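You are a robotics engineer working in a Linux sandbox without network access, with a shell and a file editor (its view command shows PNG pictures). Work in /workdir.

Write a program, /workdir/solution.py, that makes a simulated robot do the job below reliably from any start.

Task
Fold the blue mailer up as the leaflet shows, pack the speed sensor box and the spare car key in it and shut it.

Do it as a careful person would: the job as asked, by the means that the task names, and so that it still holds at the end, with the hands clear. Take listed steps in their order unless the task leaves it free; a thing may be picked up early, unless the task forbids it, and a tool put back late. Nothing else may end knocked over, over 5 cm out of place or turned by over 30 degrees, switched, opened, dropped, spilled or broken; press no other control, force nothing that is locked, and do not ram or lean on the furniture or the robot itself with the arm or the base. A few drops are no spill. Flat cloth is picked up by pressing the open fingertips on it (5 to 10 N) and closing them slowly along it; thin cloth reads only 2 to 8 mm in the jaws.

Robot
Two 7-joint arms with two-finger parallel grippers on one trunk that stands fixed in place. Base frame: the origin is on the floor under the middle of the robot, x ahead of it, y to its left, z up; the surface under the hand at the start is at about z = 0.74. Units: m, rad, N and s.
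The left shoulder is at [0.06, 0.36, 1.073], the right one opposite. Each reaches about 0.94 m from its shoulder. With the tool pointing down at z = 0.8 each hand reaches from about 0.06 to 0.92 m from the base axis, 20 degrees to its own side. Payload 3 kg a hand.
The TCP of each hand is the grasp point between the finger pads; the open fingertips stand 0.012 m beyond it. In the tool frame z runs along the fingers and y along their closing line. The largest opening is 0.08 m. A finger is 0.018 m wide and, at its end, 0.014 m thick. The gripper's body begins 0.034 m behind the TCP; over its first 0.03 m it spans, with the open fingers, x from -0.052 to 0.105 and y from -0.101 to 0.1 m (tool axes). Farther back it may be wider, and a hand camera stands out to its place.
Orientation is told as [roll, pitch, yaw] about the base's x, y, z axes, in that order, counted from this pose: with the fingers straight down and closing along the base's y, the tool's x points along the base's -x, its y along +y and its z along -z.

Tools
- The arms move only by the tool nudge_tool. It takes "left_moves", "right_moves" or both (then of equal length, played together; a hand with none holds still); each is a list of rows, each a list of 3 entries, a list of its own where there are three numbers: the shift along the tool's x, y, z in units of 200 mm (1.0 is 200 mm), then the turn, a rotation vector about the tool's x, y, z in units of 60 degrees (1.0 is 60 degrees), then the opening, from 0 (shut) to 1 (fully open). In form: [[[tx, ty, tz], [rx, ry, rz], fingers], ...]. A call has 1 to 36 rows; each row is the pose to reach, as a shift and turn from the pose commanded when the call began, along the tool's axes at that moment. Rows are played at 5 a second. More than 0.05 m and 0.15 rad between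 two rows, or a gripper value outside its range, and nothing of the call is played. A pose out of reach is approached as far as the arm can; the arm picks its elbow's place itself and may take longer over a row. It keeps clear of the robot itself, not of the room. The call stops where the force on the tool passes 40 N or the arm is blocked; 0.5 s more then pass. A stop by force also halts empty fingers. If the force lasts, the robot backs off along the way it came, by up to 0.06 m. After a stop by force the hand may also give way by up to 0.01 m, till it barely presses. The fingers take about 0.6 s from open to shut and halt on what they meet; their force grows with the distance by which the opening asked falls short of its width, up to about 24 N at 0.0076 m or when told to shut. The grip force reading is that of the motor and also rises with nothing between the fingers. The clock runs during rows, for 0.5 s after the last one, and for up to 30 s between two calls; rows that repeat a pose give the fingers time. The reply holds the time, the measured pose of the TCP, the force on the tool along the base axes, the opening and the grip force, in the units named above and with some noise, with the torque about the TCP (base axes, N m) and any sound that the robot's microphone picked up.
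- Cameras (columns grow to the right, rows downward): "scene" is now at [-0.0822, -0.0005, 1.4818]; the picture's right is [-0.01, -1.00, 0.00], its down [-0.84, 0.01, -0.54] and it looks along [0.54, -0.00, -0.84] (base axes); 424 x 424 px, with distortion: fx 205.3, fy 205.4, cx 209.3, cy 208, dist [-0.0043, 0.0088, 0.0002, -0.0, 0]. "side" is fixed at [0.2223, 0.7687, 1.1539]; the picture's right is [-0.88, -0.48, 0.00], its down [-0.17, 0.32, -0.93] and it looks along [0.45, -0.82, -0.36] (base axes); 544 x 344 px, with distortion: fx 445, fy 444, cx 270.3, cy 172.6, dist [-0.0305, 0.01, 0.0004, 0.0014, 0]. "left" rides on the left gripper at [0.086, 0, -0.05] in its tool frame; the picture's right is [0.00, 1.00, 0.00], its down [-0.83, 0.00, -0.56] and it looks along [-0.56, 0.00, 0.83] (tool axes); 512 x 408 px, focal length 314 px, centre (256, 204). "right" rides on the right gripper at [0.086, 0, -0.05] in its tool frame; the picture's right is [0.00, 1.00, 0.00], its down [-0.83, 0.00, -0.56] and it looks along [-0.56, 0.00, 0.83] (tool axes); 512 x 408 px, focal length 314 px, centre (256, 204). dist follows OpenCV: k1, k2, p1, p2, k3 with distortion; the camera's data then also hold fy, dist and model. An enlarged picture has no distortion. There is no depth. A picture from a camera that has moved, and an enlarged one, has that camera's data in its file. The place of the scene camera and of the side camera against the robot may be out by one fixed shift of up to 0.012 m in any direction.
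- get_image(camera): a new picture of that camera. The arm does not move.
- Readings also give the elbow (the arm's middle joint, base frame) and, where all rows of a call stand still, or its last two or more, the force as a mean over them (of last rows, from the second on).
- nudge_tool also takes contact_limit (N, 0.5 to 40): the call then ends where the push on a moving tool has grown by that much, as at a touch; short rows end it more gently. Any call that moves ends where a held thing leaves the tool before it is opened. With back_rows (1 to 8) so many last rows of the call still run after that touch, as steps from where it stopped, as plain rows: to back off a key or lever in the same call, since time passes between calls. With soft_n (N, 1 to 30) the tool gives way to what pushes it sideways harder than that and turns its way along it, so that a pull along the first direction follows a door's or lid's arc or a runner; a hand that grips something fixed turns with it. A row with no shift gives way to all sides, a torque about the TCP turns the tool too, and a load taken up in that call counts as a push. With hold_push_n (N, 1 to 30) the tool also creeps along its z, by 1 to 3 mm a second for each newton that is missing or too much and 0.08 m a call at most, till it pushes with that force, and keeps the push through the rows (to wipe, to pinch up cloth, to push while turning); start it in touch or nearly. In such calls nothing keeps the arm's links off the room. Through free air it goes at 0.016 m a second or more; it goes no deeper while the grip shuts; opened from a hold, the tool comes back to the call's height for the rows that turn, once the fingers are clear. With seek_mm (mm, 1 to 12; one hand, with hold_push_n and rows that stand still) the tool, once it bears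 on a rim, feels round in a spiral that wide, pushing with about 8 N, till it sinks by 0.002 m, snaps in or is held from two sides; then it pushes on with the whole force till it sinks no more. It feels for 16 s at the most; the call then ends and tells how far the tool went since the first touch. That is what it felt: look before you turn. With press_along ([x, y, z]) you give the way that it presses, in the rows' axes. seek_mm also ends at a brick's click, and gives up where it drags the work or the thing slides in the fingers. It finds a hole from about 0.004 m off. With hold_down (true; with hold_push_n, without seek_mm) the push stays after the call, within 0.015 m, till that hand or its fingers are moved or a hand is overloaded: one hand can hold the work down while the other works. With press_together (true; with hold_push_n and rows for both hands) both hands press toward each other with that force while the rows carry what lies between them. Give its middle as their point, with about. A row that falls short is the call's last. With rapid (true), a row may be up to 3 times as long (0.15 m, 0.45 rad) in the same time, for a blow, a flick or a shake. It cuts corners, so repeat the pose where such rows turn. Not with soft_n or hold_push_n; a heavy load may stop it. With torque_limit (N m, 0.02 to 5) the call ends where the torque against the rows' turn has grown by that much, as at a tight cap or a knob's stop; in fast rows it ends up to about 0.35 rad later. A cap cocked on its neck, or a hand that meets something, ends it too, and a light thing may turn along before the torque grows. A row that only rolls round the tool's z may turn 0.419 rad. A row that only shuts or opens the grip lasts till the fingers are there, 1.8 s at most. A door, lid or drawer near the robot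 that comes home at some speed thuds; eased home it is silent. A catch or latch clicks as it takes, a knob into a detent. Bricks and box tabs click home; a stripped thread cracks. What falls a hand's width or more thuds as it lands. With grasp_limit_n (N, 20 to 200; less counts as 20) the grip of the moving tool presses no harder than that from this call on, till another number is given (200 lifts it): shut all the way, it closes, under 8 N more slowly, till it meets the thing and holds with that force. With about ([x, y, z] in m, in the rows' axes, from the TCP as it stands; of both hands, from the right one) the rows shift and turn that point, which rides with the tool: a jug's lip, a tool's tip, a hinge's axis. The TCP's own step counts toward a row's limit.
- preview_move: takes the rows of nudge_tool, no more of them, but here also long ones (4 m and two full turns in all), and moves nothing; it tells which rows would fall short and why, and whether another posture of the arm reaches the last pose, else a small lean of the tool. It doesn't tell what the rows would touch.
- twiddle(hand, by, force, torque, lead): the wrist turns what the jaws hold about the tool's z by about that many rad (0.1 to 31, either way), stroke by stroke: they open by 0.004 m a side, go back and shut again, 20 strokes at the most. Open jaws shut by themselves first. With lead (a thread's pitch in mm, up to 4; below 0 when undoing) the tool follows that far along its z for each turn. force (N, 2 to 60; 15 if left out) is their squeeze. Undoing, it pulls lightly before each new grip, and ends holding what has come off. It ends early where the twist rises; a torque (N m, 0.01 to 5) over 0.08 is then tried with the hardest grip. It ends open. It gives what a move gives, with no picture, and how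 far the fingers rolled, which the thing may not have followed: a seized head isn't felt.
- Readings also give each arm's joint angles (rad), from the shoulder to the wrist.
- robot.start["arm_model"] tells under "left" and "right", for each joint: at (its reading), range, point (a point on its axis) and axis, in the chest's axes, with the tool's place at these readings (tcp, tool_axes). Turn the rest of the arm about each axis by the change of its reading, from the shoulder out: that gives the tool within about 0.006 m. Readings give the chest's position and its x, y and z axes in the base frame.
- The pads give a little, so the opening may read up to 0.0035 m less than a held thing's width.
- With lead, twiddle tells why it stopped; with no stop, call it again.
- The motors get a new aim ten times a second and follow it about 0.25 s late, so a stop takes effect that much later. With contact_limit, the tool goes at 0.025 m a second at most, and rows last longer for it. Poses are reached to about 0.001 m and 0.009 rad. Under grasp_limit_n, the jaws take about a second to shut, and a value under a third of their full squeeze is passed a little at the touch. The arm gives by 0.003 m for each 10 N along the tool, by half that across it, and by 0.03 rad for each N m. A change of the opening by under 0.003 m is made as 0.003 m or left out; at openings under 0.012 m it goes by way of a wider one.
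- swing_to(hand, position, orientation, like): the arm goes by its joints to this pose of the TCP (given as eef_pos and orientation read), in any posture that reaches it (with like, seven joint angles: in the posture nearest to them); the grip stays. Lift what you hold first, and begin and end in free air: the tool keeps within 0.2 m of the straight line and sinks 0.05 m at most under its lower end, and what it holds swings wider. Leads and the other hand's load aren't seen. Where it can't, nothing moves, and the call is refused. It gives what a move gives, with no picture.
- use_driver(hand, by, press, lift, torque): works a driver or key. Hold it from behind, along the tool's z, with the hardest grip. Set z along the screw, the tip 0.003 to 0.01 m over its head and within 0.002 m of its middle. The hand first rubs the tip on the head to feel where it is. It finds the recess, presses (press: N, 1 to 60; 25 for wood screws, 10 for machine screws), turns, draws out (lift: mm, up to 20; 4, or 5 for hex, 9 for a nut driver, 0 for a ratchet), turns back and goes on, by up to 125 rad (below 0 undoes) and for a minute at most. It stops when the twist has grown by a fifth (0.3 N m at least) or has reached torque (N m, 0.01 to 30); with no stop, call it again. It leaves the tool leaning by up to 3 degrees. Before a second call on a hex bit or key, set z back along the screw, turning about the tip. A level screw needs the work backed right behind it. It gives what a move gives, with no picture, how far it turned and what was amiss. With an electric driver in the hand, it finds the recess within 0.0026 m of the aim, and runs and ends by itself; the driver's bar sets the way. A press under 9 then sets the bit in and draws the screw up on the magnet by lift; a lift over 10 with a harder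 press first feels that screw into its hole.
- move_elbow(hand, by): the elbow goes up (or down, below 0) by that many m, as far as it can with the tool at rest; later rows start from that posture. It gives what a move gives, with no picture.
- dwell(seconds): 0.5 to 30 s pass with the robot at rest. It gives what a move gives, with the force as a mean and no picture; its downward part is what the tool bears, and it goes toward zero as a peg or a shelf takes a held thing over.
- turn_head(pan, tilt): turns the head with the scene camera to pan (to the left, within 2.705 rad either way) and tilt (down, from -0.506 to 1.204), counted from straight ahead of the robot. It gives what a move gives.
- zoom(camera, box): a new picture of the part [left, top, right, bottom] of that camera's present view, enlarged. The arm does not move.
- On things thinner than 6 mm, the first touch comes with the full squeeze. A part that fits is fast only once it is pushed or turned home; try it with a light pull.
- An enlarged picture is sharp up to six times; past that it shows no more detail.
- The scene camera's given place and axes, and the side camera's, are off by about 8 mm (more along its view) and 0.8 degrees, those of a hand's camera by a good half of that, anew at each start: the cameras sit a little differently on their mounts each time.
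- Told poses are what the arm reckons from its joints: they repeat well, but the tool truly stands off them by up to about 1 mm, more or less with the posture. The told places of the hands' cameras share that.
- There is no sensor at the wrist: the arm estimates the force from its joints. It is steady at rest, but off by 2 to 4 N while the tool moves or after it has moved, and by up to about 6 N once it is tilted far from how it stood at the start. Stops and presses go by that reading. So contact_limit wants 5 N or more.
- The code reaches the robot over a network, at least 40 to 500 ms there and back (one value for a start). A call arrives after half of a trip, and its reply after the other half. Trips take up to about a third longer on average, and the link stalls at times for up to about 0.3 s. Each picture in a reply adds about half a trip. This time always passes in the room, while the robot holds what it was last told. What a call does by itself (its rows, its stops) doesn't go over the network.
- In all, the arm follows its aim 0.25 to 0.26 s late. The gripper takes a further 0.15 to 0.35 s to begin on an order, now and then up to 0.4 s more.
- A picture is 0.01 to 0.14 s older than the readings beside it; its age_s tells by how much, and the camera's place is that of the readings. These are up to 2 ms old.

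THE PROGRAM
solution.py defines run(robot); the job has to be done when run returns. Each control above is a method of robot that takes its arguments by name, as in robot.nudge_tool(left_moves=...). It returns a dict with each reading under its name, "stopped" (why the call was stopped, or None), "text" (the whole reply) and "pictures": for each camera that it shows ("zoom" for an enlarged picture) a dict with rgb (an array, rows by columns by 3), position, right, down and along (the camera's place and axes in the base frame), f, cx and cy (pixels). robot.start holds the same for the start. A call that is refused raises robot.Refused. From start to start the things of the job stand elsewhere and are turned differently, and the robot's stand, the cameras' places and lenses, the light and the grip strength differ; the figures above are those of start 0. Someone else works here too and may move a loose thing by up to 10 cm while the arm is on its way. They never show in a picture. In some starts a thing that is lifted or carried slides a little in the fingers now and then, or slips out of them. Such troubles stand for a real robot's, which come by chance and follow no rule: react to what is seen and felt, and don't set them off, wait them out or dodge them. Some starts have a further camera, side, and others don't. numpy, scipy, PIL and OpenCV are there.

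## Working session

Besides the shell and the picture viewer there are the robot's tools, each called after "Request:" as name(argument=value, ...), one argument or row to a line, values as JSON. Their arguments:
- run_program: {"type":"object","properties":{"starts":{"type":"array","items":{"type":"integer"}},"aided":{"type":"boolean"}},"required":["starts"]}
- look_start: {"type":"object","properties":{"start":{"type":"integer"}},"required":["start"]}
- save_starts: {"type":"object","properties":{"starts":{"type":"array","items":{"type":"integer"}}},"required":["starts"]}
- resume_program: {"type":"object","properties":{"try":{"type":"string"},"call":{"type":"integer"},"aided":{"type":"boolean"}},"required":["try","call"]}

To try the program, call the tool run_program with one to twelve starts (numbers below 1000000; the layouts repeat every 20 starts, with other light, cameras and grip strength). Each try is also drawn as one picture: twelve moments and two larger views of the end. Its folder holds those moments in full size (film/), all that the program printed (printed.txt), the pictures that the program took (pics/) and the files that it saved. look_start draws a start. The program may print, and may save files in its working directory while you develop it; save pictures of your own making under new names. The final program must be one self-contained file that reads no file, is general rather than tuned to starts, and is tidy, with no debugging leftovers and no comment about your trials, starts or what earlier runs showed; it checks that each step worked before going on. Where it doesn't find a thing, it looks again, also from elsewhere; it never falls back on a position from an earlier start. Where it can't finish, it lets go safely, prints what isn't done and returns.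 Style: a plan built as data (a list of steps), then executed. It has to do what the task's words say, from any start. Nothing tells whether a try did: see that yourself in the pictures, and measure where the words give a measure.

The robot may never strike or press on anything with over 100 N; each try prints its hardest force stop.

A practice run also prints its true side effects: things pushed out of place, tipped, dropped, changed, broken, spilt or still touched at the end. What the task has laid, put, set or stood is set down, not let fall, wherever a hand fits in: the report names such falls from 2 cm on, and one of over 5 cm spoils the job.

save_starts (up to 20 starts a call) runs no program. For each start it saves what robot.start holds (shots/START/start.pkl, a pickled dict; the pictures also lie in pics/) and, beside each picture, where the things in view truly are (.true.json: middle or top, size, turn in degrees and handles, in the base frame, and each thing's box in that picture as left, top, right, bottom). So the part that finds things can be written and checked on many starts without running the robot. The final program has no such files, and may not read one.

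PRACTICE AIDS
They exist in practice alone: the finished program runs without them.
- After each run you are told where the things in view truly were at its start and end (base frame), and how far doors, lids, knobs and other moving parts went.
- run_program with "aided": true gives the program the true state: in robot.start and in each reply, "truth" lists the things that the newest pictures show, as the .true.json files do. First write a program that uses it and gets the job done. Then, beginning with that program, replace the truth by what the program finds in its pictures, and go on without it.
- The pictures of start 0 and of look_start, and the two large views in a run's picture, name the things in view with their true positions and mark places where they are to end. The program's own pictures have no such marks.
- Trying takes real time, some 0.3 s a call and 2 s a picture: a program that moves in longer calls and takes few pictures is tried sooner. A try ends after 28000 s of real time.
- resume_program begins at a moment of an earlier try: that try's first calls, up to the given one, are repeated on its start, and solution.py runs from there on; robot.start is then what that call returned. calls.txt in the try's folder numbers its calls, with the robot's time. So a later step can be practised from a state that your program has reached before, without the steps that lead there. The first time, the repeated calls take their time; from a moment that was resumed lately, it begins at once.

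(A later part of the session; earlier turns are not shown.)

```bash
cd /workdir && wc -l src/*.py dev/*.py
```

```text
  214 src/core.py
   97 src/model.py
  518 src/steps.py
  239 src/vision.py
   22 dev/chk.py
   19 dev/e1.py
   26 dev/e2.py
   17 dev/e3.py
   35 dev/e4.py
  114 dev/geo.py
  103 dev/harness.py
  124 dev/lib0.py
    9 dev/mk.py
   13 dev/mont.py
   11 dev/ortho_all.py
   17 dev/v.py
   12 dev/vdata.py
   47 dev/x1.py
    6 dev/x10.py
   22 dev/x11.py
    6 dev/x12.py
    5 dev/x13.py
    4 dev/x14.py
   15 dev/x2.py
   33 dev/x20.py
   15 dev/x21.py
   14 dev/x3.py
   17 dev/x4.py
   15 dev/x5.py
   22 dev/x6.py
   18 dev/x7.py
   10 dev/x8.py
   13 dev/x9.py
 1852 total
```

```bash
cd /workdir && cat src/core.py src/model.py
```

```text
import re
from collections import namedtuple

import cv2
import numpy as np
from scipy.spatial.transform import Rotation
from scipy.stats import theilslopes

# Lengths are in mm and angles in degrees; heights count from the table top.
TABLE = np.array([0.0, 0.0, 740.0])
TIP = np.array([0.0, 0.0, 12.5])          # fingertips, in the tool frame
DOWN = np.diag([-1.0, 1.0, -1.0])         # tool axes with the fingers straight down
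X, Y, Z = np.eye(3)
HAND = {1: "left", -1: "right"}
POSTURE = np.array([0.0, -0.15, 0.0, 2.5, 0.0, 0.8, 0.0])   # joints of the left arm, elbow up
STIFFNESS = 3.0                           # N per mm along the tool


class Trouble(Exception):
    """A step did not go as planned."""


def vec(*values):
    return np.array(values, float)


def turn(axis, degrees):
    return Rotation.from_rotvec(np.radians(degrees) * np.asarray(axis, float)).as_matrix()


def sin(degrees):
    return np.sin(np.radians(degrees))


def cos(degrees):
    return np.cos(np.radians(degrees))


def wrap(degrees, period=360.0):
    return (degrees + period / 2) % period - period / 2


def span(first, last, step):
    return np.linspace(first, last, int(np.ceil(abs(last - first) / step)) + 1)


# ---------------------------------------------------------------- hand poses
# A pose is [x, y, z, lean x, lean y, yaw, opening]: the point between the
# fingertips, the way the wrist leans, the turn about the tool and the jaw gap.

def axes(p):
    return turn((-p[4], p[3], 0), 1) @ turn(Z, p[5]) @ DOWN


def pose(x, y, z, lean=(0, 0), yaw=0, gap=0, point=(0, 0, 0)):
    """The pose that puts a point of the hand (tool axes, from the tips) at x, y, z."""
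    p = vec(x, y, z, *lean, yaw, gap)
    p[:3] -= axes(p) @ vec(*point)
    return p


def pose_of(tips, frame, near_yaw, gap):
    up = -frame[:, 2]
    lean = up[:2] / max(np.hypot(*up[:2]), 1e-9) * np.degrees(np.arccos(np.clip(up[2], -1, 1)))
    level = turn((lean[1], -lean[0], 0), 1) @ frame @ DOWN
    yaw = near_yaw + wrap(np.degrees(np.arctan2(level[1, 0], level[0, 0])) - near_yaw)
    return vec(*tips, *lean, yaw, gap)


def swung(p, axis, degrees, pivot):
    """A pose turned about an axis through pivot."""
    spin = turn(axis, degrees)
    return pose_of(vec(*pivot) + spin @ (p[:3] - pivot), spin @ axes(p), p[5], p[6])


def shifted(p, x=0, y=0, z=0, back=0, gap=None):
    q = p + vec(x, y, z, 0, 0, 0, 0)
    q[:3] -= back * axes(p)[:, 2]
    q[6] = p[6] if gap is None else gap
    return q


def placed(site, p, side=1):
    """A pose given in the frame at site (x, y, heading), mirrored for side -1."""
    p = p * vec(1, side, 1, 1, side, side, 1)
    spin = turn(Z, site[2])[:2, :2]
    return vec(*(site[:2] + spin @ p[:2]), p[2], *(spin @ p[3:5]), p[5] + site[2], p[6])


def legs_at(site, side, legs):
    """Poses placed at site, with the speeds between them left as they are."""
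    return [leg if np.isscalar(leg) else placed(site, leg, side) for leg in legs]


class Rig:
    """Both arms, driven through poses; hands are named by their side, 1 or -1."""

    def __init__(self, robot):
        self.robot = robot
        self.reading = robot.start
        self.clicks = 0
        self.aim = {side: self.measured(side, 0) for side in HAND}

    def tool(self, side):
        """Measured axes and TCP of a hand."""
        name = HAND[side]
        spin = Rotation.from_euler("xyz", self.reading[name + "_orientation"]).as_matrix()
        return spin @ DOWN, 1000 * vec(*self.reading[name + "_eef_pos"]) - TABLE

    def measured(self, side, near_yaw):
        frame, tcp = self.tool(side)
        return pose_of(tcp + frame @ TIP, frame, near_yaw, self.gap(side))

    def gap(self, side):
        return 1000 * self.reading[HAND[side] + "_opening"]

    def force(self, side):
        name = HAND[side]
        return vec(*self.reading.get(name + "_mean force", self.reading[name + "_contact_force"]))

    def limbs(self):
        """Capsules (end, end, radius) that cover both arms."""
        for side, name in HAND.items():
            frame, tcp = self.tool(side)
            jaw = self.gap(side) / 2 + 7
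            for first, last, radius in (((0, jaw, 0), (0, jaw, -30), 22), ((0, -jaw, 0), (0, -jaw, -30), 22),
                                        ((0, -80, -65), (0, 80, -65), 48), ((86, 0, -55), (0, 0, -110), 42),
                                        ((0, 0, -130), (0, 0, -290), 72)):
                yield tcp + frame @ first, tcp + frame @ last, radius
            yield tcp - 230 * frame[:, 2], 1000 * vec(*self.reading[name + "_elbow"]) - TABLE, 105

    def lag(self, side):
        """How far the hand stands from its aim."""
        return self.measured(side, self.aim[side][5])[:3] - self.aim[side][:3]

    def settle(self, side):
        """Takes the measured pose of a hand as its aim, as the robot does after a stop."""
        self.aim[side][:6] = self.measured(side, self.aim[side][5])[:6]

    def home(self, side):
        """Gives a free hand its aim anew as an absolute pose, with the arm in its usual posture."""
        p = self.aim[side]
        self.reading = self.robot.swing_to(
            hand=HAND[side], position=((shifted(p, back=TIP[2])[:3] + TABLE) / 1000).tolist(),
            orientation=Rotation.from_matrix(axes(p) @ DOWN).as_euler("xyz").tolist(),
            like=(POSTURE * [side, 1, side, 1, side, 1, side]).tolist())

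    def rows(self, side, poses, speed):
        rows, last = [], self.aim[side]
        for p in poses:
            shift = np.linalg.norm(shifted(p, back=TIP[2])[:3] - shifted(last, back=TIP[2])[:3])
            swing = np.linalg.norm(p[3:5] - last[3:5]) + abs(p[5] - last[5])
            count = max(1, int(np.ceil(max(shift / (speed / 5), swing / 8.2) - 1e-6)))
            rows += [last + (p - last) * (i + 1) / count for i in range(count)]
            last = p
        return rows

    def play(self, paths, carrying=False, **options):
        """Plays rows for one or both hands; tells whether they ran to their end."""
        length = max(map(len, paths.values()))
        paths = {side: rows + rows[-1:] * (length - len(rows)) for side, rows in paths.items()}
        while length := len(next(iter(paths.values()))):
            count = min(length, 36)
            while any(abs(rows[count - 1][3:6] - self.aim[side][3:6]).sum() > 170 for side, rows in paths.items()):
                count -= 1
            moves = {HAND[side] + "_moves": [self.row(side, p) for p in rows[:count]] for side, rows in paths.items()}
            self.reading = self.robot.nudge_tool(**moves, **options)
            self.clicks += "heard: click" in self.reading["text"]
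            stop = self.reading["stopped"] or next(
                (line for line in self.reading["text"].splitlines() if "out of reach" in line), None)
            if stop:
                count = min(count, int((re.findall(r"row (\d+)", stop) or [count])[0]))
            for side, rows in paths.items():
                self.aim[side] = rows[count - 1].copy()
                if stop:
                    self.settle(side)
            if not stop:
                paths = {side: rows[count:] for side, rows in paths.items()}
            elif "left the tool" in stop and not carrying:
                paths = {side: [self.aim[side] + (rows[count - 1] - self.aim[side]) * share for share in (1 / 3, 2 / 3, 1)]
                         + rows[count:] for side, rows in paths.items()}
            elif "contact_limit" in options and "out of reach" not in stop:
                return False
            else:
                raise Trouble(stop)
        return True

    def row(self, side, p):
        start, frame = shifted(self.aim[side], back=TIP[2])[:3], axes(self.aim[side])
        return [((shifted(p, back=TIP[2])[:3] - start) @ frame / 200).tolist(),
                (Rotation.from_matrix(frame.T @ axes(p)).as_rotvec(degrees=True) / 60).tolist(),
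                float(np.clip(p[6] / 80, 0, 1))]

    def move(self, side, *legs, **options):
        """Moves through legs: poses, each with the last speed (mm/s) named before it."""
        return self.play({side: self.route(side, legs)}, **options)

    def move_both(self, legs):
        self.play({side: self.route(side, own) for side, own in legs.items()})

    def route(self, side, legs):
        rows, start, speed = [], self.aim[side], 220
        for leg in legs:
            if np.isscalar(leg):
                speed = leg
            else:
                rows += self.rows(side, [leg], speed)
                self.aim[side] = leg
        self.aim[side] = start
        return rows

    def wait(self, seconds):
        self.reading = self.robot.dwell(seconds=seconds)


# ---------------------------------------------------------------- the mailer
# Its frame lies in the middle of the floor panel: u toward the lid, v to the left.
CARD = 3.0
HALF_DEPTH = 51.5
CENTROID = vec(55, 0)                     # of the flat blank

Item = namedtuple("Item", "name size colour")
SENSOR = Item("speed sensor box", (100, 40, 20), "green")
KEY = Item("spare car key", (68, 36, 16), "black")


def rect(u0, u1, v0, v1):
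    return [(u0, v0), (u1, v0), (u1, v1), (u0, v1)]


def mailer_panels():
    """For each panel of the flat blank: its parent, a point and the axis of its crease, its outline."""
    panels = {
        "floor": (None, None, None, rect(-51.5, 51.5, -88.2, 88.2)),
        "front": ("floor", (-51.5, 0), Y, rect(-113, -51.5, -84.7, 84.7)),
        "back": ("floor", (51.5, 0), -Y, rect(51.5, 112, -84.7, 84.7)),
        "lid": ("back", (112, 0), -Y, rect(112, 212, -77, 77)),
        "flap": ("lid", (212, 0), -Y, [(212, -72), (247, -72), (260, -67), (266.5, -54),
                                       (266.5, 54), (260, 67), (247, 72), (212, 72)]),
    }
    ear = [(53.2, 84.7), (110, 84.7), (110, 107), (94.5, 132), (53.2, 132)]
    wing = [(114, 77), (120, 95), (135, 113), (158, 128), (188, 128), (207, 77)]
    for side, name in HAND.items():
        for part, parent, crease, outline in (
                ("front ear", "front", 84.7, [(-u, v) for u, v in ear]),
                ("back ear", "back", 84.7, ear),
                ("wing", "lid", 77, wing),
                ("outer", "floor", 88.2, rect(-52.5, 52.5, 88.2, 149.5)),
                ("top", name + " outer", 149.5, rect(-48, 48, 149.5, 156)),
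                ("inner", name + " top", 156, [(-48, 156), (48, 156), (45.5, 215.5), (-45.5, 215.5)])):
            panels[f"{name} {part}"] = (parent, (0, side * crease), side * X, [(u, side * v) for u, v in outline])
    return panels


PANELS = mailer_panels()


def panel_frames(folds):
    """Rotation and shift that take each panel from the flat blank to its folded place."""
    frames = {}
    for name, (parent, point, axis, _) in PANELS.items():
        if parent is None:
            frames[name] = np.eye(3), np.zeros(3)
            continue
        spin, pivot = turn(axis, folds.get(name, 0)), vec(*point, CARD / 2)
        outer_spin, outer_shift = frames[parent]
        frames[name] = outer_spin @ spin, outer_shift + outer_spin @ (pivot - spin @ pivot)
    return frames


def touching(point, normal, lean=(0, 0), yaw=0, gap=0, finger=0):
    """The pose in which a fingertip (finger 1 or -1; 0 for both) touches a face at point."""
    way = axes(pose(0, 0, 0, lean, yaw)).T @ normal
    half_width = 7 if finger else 14 + gap / 2
    depth = 6 * abs(way[0]) + 3 * np.hypot(way[0], way[2]) + half_width * abs(way[1]) + 12 * max(way[2], 0)
    return pose(*(point + depth * normal), lean, yaw, gap, point=(0, finger * (gap / 2 + 7), -3))


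def behind(folds, panel, u, v, **hand):
    """The pose in which a fingertip touches the outer face of a panel at u, v of the flat blank."""
    spin, shift = panel_frames(folds)[panel]
    return touching(spin @ vec(u, v, 0) + shift, -spin[:, 2], **hand)


def blend(first, last, share):
    share = np.clip(share, 0, 1)
    return vec(*first) * (1 - share) + vec(*last) * share


def on_front_wall(angle, gap, depth=20, v=-45, out=25):
    """The pose in which the right hand, leaning out to its side, has the front wall between its pads."""
    upright = pose(-HALF_DEPTH, v, 63 - depth, (0, -out), 90, gap)
    return swung(upright, Y, angle - 90, (-HALF_DEPTH, 0, CARD / 2))


SIDE_GRIP = pose(-18, -85, 44, lean=(-33, 0), gap=36)


def spot(site, point):
    """Where a point of the frame at site lies on the table."""
    return site[:2] + turn(Z, site[2])[:2, :2] @ point


def within(site, point):
    """Where a point of the table lies in the frame at site."""
    return (point[:2] - site[:2]) @ turn(Z, site[2])[:2, :2]


def apart(site, other):
    """How far two sites differ, in mm at 100 mm from their middle."""
    return np.linalg.norm(site[:2] - other[:2]) + 100 * abs(np.radians(wrap(site[2] - other[2])))
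```

```bash
cd /workdir && cat src/steps.py
```

```text
# ---------------------------------------------------------------- the work
class Job:
    """The steps of the job and what is known of the mailer.

    Poses are written for the left hand working on the left side while the right one
    helps; side -1 mirrors them."""

    def __init__(self, robot):
        self.robot = robot
        self.rig = Rig(robot)
        self.errors = {name: np.zeros(6) for name in ("scene", *HAND.values())}
        self.scene = None                 # a whole view of the scene camera
        self.edge = None                  # x of the table's front edge
        self.site = None                  # x, y and heading of the mailer
        self.folds = {}                   # angles of the creases that have been worked
        self.locked = set()               # creases that can't move any more
        self.anchor = None                # the site as the helping hand holds it
        self.held = None                  # the wall that it holds, and the working side

    # -- looking

    def scene_view(self, x, y, z, radius):
        """An enlarged view of the scene camera round a point."""
        point, size = vec(x, y, z), len(self.scene.blue)
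        half = np.clip(radius * self.scene.picture["f"] / np.linalg.norm(point - self.scene.eye), size / 12 + 1, size / 2)
        corner = np.clip(self.scene.project(point) - half, 0, size - 2 * half)
        box = [int(value) for value in (*corner, *(corner.astype(int) + int(2 * half)))]
        picture = self.robot.zoom(camera="scene", box=box)["pictures"]["zoom"]
        return View(picture, self.errors["scene"], self.rig.limbs())

    def hand_view(self, side):
        """The view of a hand's camera, without the part that shows its fingers."""
        picture = self.robot.get_image(camera=HAND[side])["pictures"][HAND[side]]
        return View(picture, self.errors[HAND[side]], rows=int(picture["cy"] + 0.24 * picture["f"]))

    def view_from(self, side, x, y, yaw):
        """Takes a hand's camera to where it has that point of the table in the middle of its view."""
        self.rig.move(side, pose(*spot(vec(x, y, yaw), (-110, 0)), 300, yaw=yaw, gap=80))
        return self.hand_view(side)

    def locate(self, folds, headings):
        """Searches the whole table for the mailer."""
        view = self.scene_view(600, 0, 0, 480)
        site = fit_mailer(view, search_mailer(view, folds, headings), folds, {})[0]
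        return site, view

    def look(self, doubtful=()):
        """Measures the site and the folds; those named may have any angle."""
        loose = {name: () for name in self.folds if name not in self.locked}
        loose.update({name: span(-20, 120, 5) for name in doubtful})
        for again in (False, True):
            if again:
                self.site = self.locate(self.folds, self.site[2] + span(-48, 48, 6))[0]
            flat = self.folds.get("back", 0) < 60
            view = self.scene_view(*spot(self.site, (50 if flat else 20, 0)), 40 if flat else 70, 255 if flat else 235)
            site, folds = fit_mailer(view, self.site, self.folds, loose)
            if mismatch(view, draw_mailer(view, site, folds)) < 0.03:
                self.site, self.folds = site, folds
                return
        raise Trouble("the mailer does not look as it should")

    def find(self, item):
        """The site of an item; it is searched with the scene camera, then with those of the hands."""
        first = 1 if item is SENSOR else -1
        for close in (False, True):
            for side in (first, -first):
                if close:
                    view = self.view_from(side, self.edge + 200, side * 300, 0)
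                    self.rest(side)
                else:
                    view = self.scene_view(self.edge + 200, side * 250, 0, 330)
                site = find_item(view, item, self.edge)
                if site is not None:
                    return site
        raise Trouble(f"the {item.name} is not to be seen")

    def survey(self):
        """Finds the blank and the table's edge, and learns from the blank how the cameras sit."""
        def aside(side):
            return [pose(330, side * 540, 280, gap=80)]

        self.errors = {name: np.zeros(6) for name in self.errors}
        self.rig.move_both({side: aside(side) for side in HAND})
        for side in HAND:
            self.rig.home(side)
        self.robot.turn_head(pan=0.0, tilt=0.85)
        self.scene = View(self.robot.get_image(camera="scene")["pictures"]["scene"])
        self.site, table = self.locate({}, range(0, 360, 6))
        middle = spot(self.site, CENTROID)
        views = {name: [] for name in self.errors}
        views["scene"].append(self.scene_view(*middle, 0, 280))
        for side, name in HAND.items():
            views[name] += [self.view_from(side, *middle, side * yaw) for yaw in (10, -100)]
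            self.rig.move(side, *aside(side))
        views["scene"].append(self.scene_view(*middle, 0, 280))
        sites = {name: search_mailer(own[0], {}, self.site[2] + span(-3, 3, 1)) for name, own in views.items()}
        self.site, self.errors = calibrate(views, sites)
        for view in (self.scene, table):
            view.correct(self.errors["scene"])
        self.edge = find_edge(table)

    # -- moving about the mailer

    def work(self, side, *legs, **options):
        return self.rig.move(side, *legs_at(self.site, side, legs), **options)

    def help(self, side, *legs, **options):
        return self.rig.move(-side, *legs_at(self.anchor if self.held else self.site, side, legs), **options)

    def both(self, side, work, help):
        self.rig.move_both({side: legs_at(self.site, side, work),
                            -side: legs_at(self.anchor if self.held else self.site, side, help)})

    def rest(self, *sides):
        """Takes free hands to their places beside the mailer, out of the scene camera's way."""
        self.rig.move_both({side: [pose(self.edge + 100, side * 360, 210, gap=40)] for side in sides})
        for side in sides:
            self.rig.home(side)

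    def lean_on(self, side, p, force):
        """The helping hand comes down on the card at pose p and holds it to the table."""
        self.help(side, shifted(p, z=25), 60, shifted(p, z=4), 7.5, shifted(p, z=-force / STIFFNESS))

    def lift_off(self, hand, height):
        p = self.rig.aim[hand]
        self.rig.move(hand, 40, shifted(p, z=12), 220, shifted(p, z=height))

    def hold_front(self, side):
        """The helping hand takes the front wall and stands it upright."""
        if self.held == ("front", side):
            return
        self.let_go()
        angle = self.folds["front"]
        self.help(side, pose(-40, -240, 190, yaw=45, gap=40), shifted(on_front_wall(angle, 40), z=60),
                  120, on_front_wall(angle, 40), on_front_wall(angle, 0))
        self.grasped("front", side, 0.3, 6)
        self.stand_front(side)

    def stand_front(self, side):
        self.folds["front"] = 90 if self.locked else 88
        upright = on_front_wall(self.folds["front"], 0)
        self.help(side, 40, shifted(upright, z=1), 7.5, shifted(upright, z=-3))

    def hold_side(self, side):
        """The helping hand takes the side wall on its own side; its body backs the lid."""
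        if self.held == ("side", side):
            return
        self.let_go()
        self.help(side, shifted(SIDE_GRIP, y=-70, back=110), shifted(SIDE_GRIP, back=60), 100, SIDE_GRIP,
                  shifted(SIDE_GRIP, gap=0), 7.5, shifted(SIDE_GRIP, z=-2, gap=0))
        self.grasped("side", side, 2, 14)

    def grasped(self, wall, side, least, most):
        self.held, self.anchor = (wall, side), self.site.copy()
        if not least < self.rig.gap(-side) < most:
            raise Trouble(f"the {wall} wall is not between the fingers")

    def let_go(self):
        """The helping hand, if it holds a wall, leaves it."""
        if not self.held:
            return
        wall, side = self.held
        if wall == "front":
            free = on_front_wall(90 if self.locked else 85, 40)
            self.help(side, 20, shifted(free, gap=0), free, 220, shifted(free, z=70), pose(-60, -220, 190, yaw=45, gap=40))
        else:
            self.help(side, shifted(SIDE_GRIP, gap=0), SIDE_GRIP, 120, shifted(SIDE_GRIP, back=60), 220, pose(-60, -240, 190))
        self.held = None
        self.rest(-side)
        self.look()

    # -- making room

    def pick(self, item, grip_at, width):
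        """Takes an item just off the table, with the grip that grip_at gives for its site and the hand."""
        site = self.find(item)
        side = 1 if site[1] > self.site[1] else -1
        self.rest(side)
        for _ in range(4):
            self.rig.move(side, shifted(grip_at(site, side), z=130))
            seen = find_item(self.hand_view(side), item, self.edge)
            if seen is None:
                self.rest(side)
                site = self.find(item)
                continue
            moved, site = np.linalg.norm(seen[:2] - site[:2]) > 15, seen
            if not moved:
                break
        else:
            raise Trouble(f"the {item.name} does not lie still")
        grip = grip_at(site, side)
        self.rig.move(side, shifted(grip, z=30), 60, grip, shifted(grip, gap=0))
        self.rig.move(side, 40, shifted(grip, z=10, gap=0), carrying=True)
        if not width - 7 < self.rig.gap(side) < width + 3:
            raise Trouble(f"the {item.name} is not between the fingers")
        return side

    def put_aside(self, item, x, yaw):
        """Lays an item, turned to yaw, where neither the blank nor the hands will come."""
        def across(site, side):
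            return pose(*site[:2], 8, yaw=wrap(site[2] + side * 30, 180) - side * 30, gap=70)

        side = self.pick(item, across, item.size[1])
        down = pose(self.edge + x, side * 440, 8, yaw=-side * yaw)
        self.rig.move(side, 150, shifted(down, z=10), 20, shifted(down, z=0.5), carrying=True)
        self.rig.move(side, shifted(down, gap=70), 120, shifted(down, z=40, gap=70), 220, shifted(down, z=130, gap=70))
        seen = find_item(self.hand_view(side), item, self.edge)
        self.rest(side)
        if seen is None or np.linalg.norm(seen[:2] - down[:2]) > 30:
            raise Trouble(f"the {item.name} does not lie aside")

    def place_blank(self):
        """Slides the blank till its front wall hangs over the table's edge and its lid points away."""
        goal = vec(self.edge + 45, -10, 0)
        self.rest(*HAND)
        for _ in range(6):
            self.look()
            if (abs(self.site - goal)[:2] < (8, 15)).all() and abs(wrap(self.site[2])) < 3:
                return
            self.slide_toward(goal)
            self.rest(*HAND)
        raise Trouble("the blank does not come to the table's edge")

    def slide_toward(self, goal):
        """One stroke with the shut fingers of both hands in opposite inner corners of the blank."""
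        heading = wrap(self.site[2])
        strokes = []
        for diagonal in (1, -1):
            slant = wrap(heading - 23 * diagonal, 180)
            if abs(slant) <= 70:
                strokes.append((abs(end := np.clip(0, heading - slant - 70, heading - slant + 70)), end, diagonal))
        _, end, diagonal = min(strokes)
        flip = np.sign(spot(self.site, (62 * diagonal, 146))[1] - self.site[1])

        def pin(site, side, slack, z=1.1):
            c, s = abs(cos(site[2])), abs(sin(site[2]))
            corner = vec(diagonal * (56 + 6 * c + 9 * s + slack), 135 + 6 * s + 9 * c + slack)
            return pose(*spot(site, side * flip * corner), z)

        def hub(angle):
            return vec(*spot(vec(self.edge + 160, goal[1], angle), -CENTROID), angle)

        start = vec(*self.site[:2], heading)
        self.rig.move_both({side: [pin(start, side, 20, 60)] for side in HAND})
        self.look()
        if apart(self.site, start) > 10:
            return
        stations = [start, *map(hub, span(heading, end, 6))] + ([] if end else [goal])
        route = [site for first, last in zip(stations, stations[1:])
                 for site in np.linspace(first, last, int(apart(first, last) / 12) + 2)[1:]]
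        self.rig.move_both({side: [100, pin(start, side, 20, 7), 10, pin(start, side, 20), 30, pin(start, side, 2.5),
                                   220, *(pin(site, side, 2.5) for site in route), 5, pin(route[-1], side, 0),
                                   40, pin(route[-1], side, 8), 220, pin(route[-1], side, 8, 60)] for side in HAND})
        self.site = route[-1]

    # -- folding

    def raise_back(self):
        """One hand rocks the blank on the table's edge; the other gets under the lid and lifts the back wall by it."""
        def fork(u, v, z, lean=68):
            return pose(u, v, z, lean=(0, lean), gap=80, point=(0, 40, 0))

        def under(angle, r=187):
            off = 11 + 3 * cos(angle)
            return fork(HALF_DEPTH + r * cos(angle) + off * sin(angle), 52 - min(angle, 90) / 18,
                        1.5 + r * sin(angle) - off * cos(angle), np.interp(angle, (25, 55), (68, 50)))

        overhang = 103 - (self.site[0] - self.edge)
        tip = pose(-103, -40, 10, lean=(-10, 0))
        hold = touching(vec(-10, 0, CARD), Z, lean=(-25, 0), gap=80)
        self.both(1, [fork(238, 130, 90), fork(238, 100, 47)], [shifted(tip, z=30), 60, tip])
        self.help(1, 15, shifted(tip, z=-7 - 0.31 * overhang))
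        self.work(1, 80, fork(238, 52, 47), fork(238, 52, 50))
        self.help(1, 15, tip, 220, shifted(tip, z=50), shifted(hold, z=55))
        self.lean_on(1, hold, 18)
        self.work(1, 120, *map(under, span(22, 105, 8)), 160, *map(under, span(105, 38, 10)), 220, shifted(under(38), y=100))
        self.lift_off(-1, 50)
        self.rest(*HAND)

    def fold_front(self):
        """The front wall is taken from below and bent well past upright, so that it springs back to near there."""
        def under(angle, r=48):
            return pose(-HALF_DEPTH - r * cos(angle) - 3 * sin(angle), 55, 1.5 + r * sin(angle) - 3 * cos(angle),
                        lean=(-35, 0), gap=80, point=(-8, -47, -1))

        hold = touching(vec(5, -40, CARD), Z, lean=(12, 0), gap=70)
        self.both(1, [pose(0, 220, 140, gap=80), pose(-70, 170, 100, lean=(-15, 0), gap=80)], [shifted(hold, z=40)])
        self.lean_on(1, hold, 26)
        self.work(1, shifted(under(-12), x=-35, z=50), 100, shifted(under(-12), x=-30), under(-12),
                  50, *map(under, span(-12, 139, 8)))
        self.rig.wait(5)
        self.work(1, 90, *map(under, span(139, 60, 10)), 220, shifted(under(60), x=-15, z=40), pose(-70, 180, 130, gap=80))
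        self.lift_off(-1, 110)
        self.rest(*HAND)

    def fold_back(self):
        def over(angle, r=200):
            return behind({"back": angle}, "back", HALF_DEPTH + r, 40, lean=(np.interp(angle, (95, 135), (0, 32)), 0))

        hold = touching(vec(0, -175, CARD), Z, lean=(0, -15), yaw=90, gap=70)
        self.help(1, shifted(hold, z=100))
        self.lean_on(1, hold, 25)
        angle = self.folds["back"]
        start = shifted(over(angle - 12), x=22)
        self.work(1, pose(start[0] - 60, 200, 260), pose(start[0], 55, 250), start,
                  120, *map(over, span(angle, 140, 8)), over(137, 50), 20, *[over(a, 50) for a in span(145, 160, 5)])
        self.rig.wait(5)
        self.work(1, 40, over(130, 50), 160, over(130), *map(over, span(130, 70, 8)),
                  220, shifted(over(70), z=55), pose(60, 200, 260))
        self.lift_off(-1, 100)
        self.rest(*HAND)

    def move_in(self):
        """Draws the mailer by its front wall from the edge onto the table."""
        self.hold_front(1)
        lifted = shifted(on_front_wall(83, 0), z=2)
        self.help(1, 60, lifted)
        self.site = self.anchor = vec(self.edge + 165, 0, 0)
        self.help(1, 80, lifted, carrying=True)
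        self.stand_front(1)

    def fold_ears(self, side):
        def front(angle):
            lean, yaw, u, v = blend((20, 0, 75.5, 118.7), (35, -20, 85.5, 114.7), (angle - 60) / 60)
            return behind({"front": 88, "left front ear": angle}, "left front ear", -u, v, lean=(0, lean), yaw=yaw)

        def back(angle):
            *lean, yaw, u = blend((15, 39, 65, 87.5), (18, 75, 104, 89.5), (angle - 20) / 90)
            wall = self.folds["back"] - np.interp(angle, (0, 60), (0, 9))
            return behind({"back": wall, "left back ear": angle}, "left back ear", u,
                          np.interp(angle, (90, 140), (118.7, 106.7)), lean=lean, yaw=yaw, gap=80, finger=-1)

        self.hold_front(side)
        self.work(side, shifted(front(-20), y=40, z=70), shifted(front(-20), z=45), front(-20), 60, *map(front, span(-20, 160, 10)))
        self.rig.wait(5)
        self.work(side, 100, *map(front, span(160, 60, 15)), 220, shifted(front(60), y=40, z=40),
                  shifted(back(-35), y=50, z=20), 120, back(-35), 60, *map(back, span(-35, 160, 10)))
        self.rig.wait(5)
        self.work(side, 100, *map(back, span(160, 60, 15)), 220, shifted(back(60), y=60, z=40))
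        self.rest(side)

    def stand_back(self, side):
        """Pushes the back wall upright again, so that its ears stay under the side walls' tops."""
        def over(angle):
            return behind({"back": angle}, "back", HALF_DEPTH + 200, 40)

        self.hold_front(side)
        start = min(self.folds["back"] - 8, 70)
        self.work(side, pose(130, 200, 270), shifted(over(start), z=65), over(start), 80, *map(over, span(start, 91, 8)),
                  40, over(84), 220, shifted(over(84), x=10, z=50), pose(60, 200, 260))
        self.rest(side)

    def fold_side(self, side):
        self.hold_front(side)
        self.raise_side(side)
        self.roll_side(side)
        self.lock_side(side)
        self.rest(side)

    def raise_side(self, side):
        """The helper tips the mailer a little, so that a finger gets under the side wall and lifts it."""
        def under(angle):
            return behind({"left outer": angle}, "left inner", -20, 200, lean=(0, 50), gap=80, finger=1)

        low = pose(-20, 200, 25, lean=(0, 50), gap=80, point=(0, 40, 0))
        level = on_front_wall(88, 0)
        self.work(side, pose(20, 260, 130, lean=(0, 40), gap=80))
        self.both(side, [shifted(low, y=45, z=50), shifted(low, y=40)], [40, level, swung(level, X, 8, (0, -130, 0))])
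        self.work(side, 100, low)
        self.help(side, 40, shifted(level, z=1), 7.5, shifted(level, z=-3))
        self.work(side, 100, *map(under, span(16, 90, 8)), 150, *map(under, span(90, 36, 12)), shifted(under(36), y=40))

    def roll_side(self, side):
        """Rolls the side wall up, over the ears and down inside."""
        def chain(t):
            return {"left outer": min(t, 91), "left top": np.clip(t - 91, 0, 90), "left inner": np.clip(t - 181, 0, 89)}

        def roll(t):
            lean = np.interp(t, (181, 250), (22, 0))
            hand = dict(lean=(0, lean), finger=-1)
            shut = behind(chain(max(t, 181)), "left inner", -4, 196, **hand)
            return behind(chain(t), "left inner", -4, 196, gap=(92 - shut[1]) / cos(lean), **hand)

        self.work(side, shifted(roll(30), y=20, z=20), 100, roll(30), 60, *map(roll, span(30, 95, 10)))
        self.help(side, 20, shifted(on_front_wall(90, 0), z=-3))
        self.folds["front"] = 90
        self.work(side, 60, *map(roll, span(95, 250, 10)))

    def lock_side(self, side):
        """Pinches the double wall lightly and presses its top down till the tab clicks into the floor."""
        def pinch(gap, z=23):
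            return pose(-4, 90.5 - gap / 2, z, gap=gap)

        self.work(side, 30, pinch(20))
        clicks = self.rig.clicks
        for gap in (10, 10.4, 9.6, 10, 10.8, 9.2, 10):
            self.work(side, 30, pinch(16), pinch(16), *[pinch(gap)] * 4, 6, pinch(gap, 14), 15, pinch(gap))
            if self.rig.clicks > clicks:
                break
        self.work(side, 30, pose(-4, 85, 23, gap=30), 120, pose(-4, 85, 90, gap=30), 220, pose(-20, 220, 170, gap=30))
        if self.rig.clicks == clicks:
            raise Trouble("the tab did not click into its slot")
        held = {f"{HAND[side]} {part}": 90 for part in ("outer", "top", "inner", "front ear", "back ear")}
        self.folds.update(held, front=90, back=90)
        self.locked.update(held, ("front", "back"))

    # -- packing

    def pack_sensor(self):
        """The hand can't reach the floor, so the sensor box goes in slanted, one corner first."""
        def by_its_end(site, side):
            yaw = wrap(site[2], 180)
            return pose(*spot(vec(*site[:2], yaw), (-38, 0)), 8, yaw=yaw, gap=65)

        self.let_go()
        side = self.pick(SENSOR, by_its_end, 40)
        level = pose(0, 38, -2, yaw=-90)
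        slant = turn(Z, -26.5) @ turn(X, 31) @ turn(Y, -37)
        down = pose_of(vec(-2, -8, 46.5) + slant @ level[:3], slant @ axes(level), -120, 0)
        self.work(side, 150, pose(-40, 300, 18, yaw=-90), shifted(down, x=-40, y=200, z=30), shifted(down, x=-40, y=170, z=80),
                  shifted(down, x=-30, z=80), 100, shifted(down, x=-8, z=25), 20, shifted(down, z=5), 7.5, down, carrying=True)
        self.work(side, shifted(down, gap=48), shifted(down, gap=48), 25, shifted(down, back=20, gap=48),
                  150, shifted(down, back=90, gap=48), 220, pose(-20, 230, 190, yaw=-60, gap=48))
        self.rest(side)

    def settle_sensor(self, side):
        """Tilts the box, so that the sensor box slides to the back wall and leaves room for the key."""
        level = on_front_wall(90, 0)
        self.hold_front(side)
        tilts = [swung(level, Y, angle, (53, 0, 0)) for angle in span(3, 36, 8)]
        self.help(side, 60, *tilts, *tilts[-1:] * 4, *tilts[::-1], 10, level, carrying=True)
        self.let_go()

    def pack_key(self):
        def by_its_ends(site, side):
            return pose(*site[:2], 8, yaw=wrap(site[2] + 90, 180), gap=80)

        side = self.pick(KEY, by_its_ends, 68)
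        down = pose(-22, 0, 20)
        self.work(side, 150, pose(-30, 240, 18), pose(-30, 160, 85), pose(-25, 0, 85), 100, shifted(down, z=15), 15, down,
                  carrying=True)
        self.work(side, shifted(down, gap=80), shifted(down, gap=80), 100, shifted(down, x=-5, z=80, gap=80),
                  220, pose(-30, 230, 150, gap=80))
        self.rest(side)

    # -- shutting

    def fold_wing(self, side, hold):
        def stroke(angle):
            *lean, u = blend((23, 51, 172), (-43, 25, 176), (angle - 30) / 130)
            return behind({"back": 90, "left wing": angle}, "left wing", u, 117, lean=lean)

        hold(self, side)
        self.work(side, pose(40, 240, 150, lean=(15, 40)), shifted(stroke(-20), x=8, y=60), shifted(stroke(-20), x=8),
                  60, *map(stroke, span(-10, 168, 10)))
        self.rig.wait(5)
        self.work(side, 100, *map(stroke, span(168, 70, 12)), 220, shifted(stroke(70), y=70))
        self.rest(side)

    def fold_flap(self, side):
        def stroke(angle):
            return behind({"back": 90, "lid": 5, "flap": angle}, "flap", 254, 30, lean=(20, 20))

        self.hold_side(side)
        self.work(side, shifted(stroke(-25), x=10, y=150, z=10), shifted(stroke(-25), x=10), 60, *map(stroke, span(-15, 105, 10)))
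        self.rig.wait(5)
        self.work(side, 100, *map(stroke, span(105, 40, 12)), 220, shifted(stroke(40), z=30), shifted(stroke(40), y=120, z=30))
        self.rest(side)

    def shut(self, side):
        """One finger swings the lid down while the other tucks the flap in; the helper backs the box."""
        tuck = [pose(u, -15, z, lean=(lean, 0), yaw=-90, gap=gap) for u, z, lean, gap in (
            (80, 230, 0, 70), (75, 201, 0, 70), (61, 191, 0, 70), (26, 166, 0, 70), (3, 139, -1, 65), (-14, 113, -4, 51),
            (-14, 97, -7, 45), (-18.5, 83, -8, 40), (-21.5, 74, -8, 37), (-27, 68.5, -2, 42), (-38, 68.5, 0, 64))]
        self.let_go()
        stop = touching(vec(52, -70, 42), X, lean=(22, -36), yaw=90)
        self.both(side, [pose(40, 160, 260, yaw=-90, gap=70), tuck[0]],
                  [pose(40, -220, 120, lean=(10, -30), yaw=90), shifted(stop, x=20, y=-70, z=10), shifted(stop, x=15), 40, stop])
        self.work(side, 80, tuck[1], 40, *tuck[2:5], 30, *tuck[5:], 7.5, shifted(tuck[-1], z=-14))
        self.work(side, 40, shifted(tuck[-1], z=15), 220, shifted(tuck[-1], z=90), pose(0, 220, 200, yaw=-45, gap=70))
        self.help(side, 60, shifted(stop, x=15), 220, shifted(stop, x=20, y=-70, z=10), pose(0, -240, 200, yaw=45))
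        self.rest(*HAND)


# A step: what it does, how, with which arguments, and the range in which it has to leave each fold.
Step = namedtuple("Step", "aim action arguments folds", defaults=((), {}))
PLAN = [
    Step("find the blank", Job.survey),
    Step("lay the speed sensor box aside", Job.put_aside, (SENSOR, 210, 0)),
    Step("lay the spare car key aside", Job.put_aside, (KEY, 90, 90)),
    Step("slide the blank to the table's edge", Job.place_blank),
    Step("raise the back wall", Job.raise_back, (), {"back": (30, 100)}),
    Step("fold up the front wall", Job.fold_front, (), {"front": (65, 100)}),
    Step("fold up the back wall", Job.fold_back, (), {"back": (78, 105), "left back ear": (-30, 15), "right back ear": (-30, 15)}),
    Step("draw the mailer onto the table", Job.move_in, (), {"front": (80, 95)}),
    Step("fold in the left ears", Job.fold_ears, (1,), {"back": (55, 100), "left front ear": (78, 115), "left back ear": (78, 115)}),
    Step("fold in the right ears", Job.fold_ears, (-1,), {"back": (55, 100), "right front ear": (78, 115), "right back ear": (78, 115)}),
    Step("stand the back wall upright", Job.stand_back, (-1,), {"back": (85, 96)}),
    Step("fold over and lock the right wall", Job.fold_side, (-1,), {"right outer": (82, 98)}),
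    Step("fold over and lock the left wall", Job.fold_side, (1,), {"left outer": (82, 98)}),
    Step("pack the speed sensor box", Job.pack_sensor),
    Step("settle it at the back wall", Job.settle_sensor, (1,)),
    Step("pack the spare car key", Job.pack_key),
    Step("fold in the lid's left wing", Job.fold_wing, (1, Job.hold_front), {"lid": (-10, 15), "left wing": (85, 115)}),
    Step("fold in the lid's right wing", Job.fold_wing, (-1, Job.hold_side), {"right wing": (85, 115)}),
    Step("fold the tuck flap", Job.fold_flap, (-1,), {"flap": (40, 80)}),
    Step("shut the lid and tuck the flap in", Job.shut, (-1,), {"lid": (85, 98)}),
]


def carry_out(job, step):
    step.action(job, *step.arguments)
    if step.folds:
        job.look(step.folds)
    for name, (least, most) in step.folds.items():
        if not least <= job.folds[name] <= most:
            raise Trouble(f"the {name} stands at {job.folds[name]:.0f} degrees")
```

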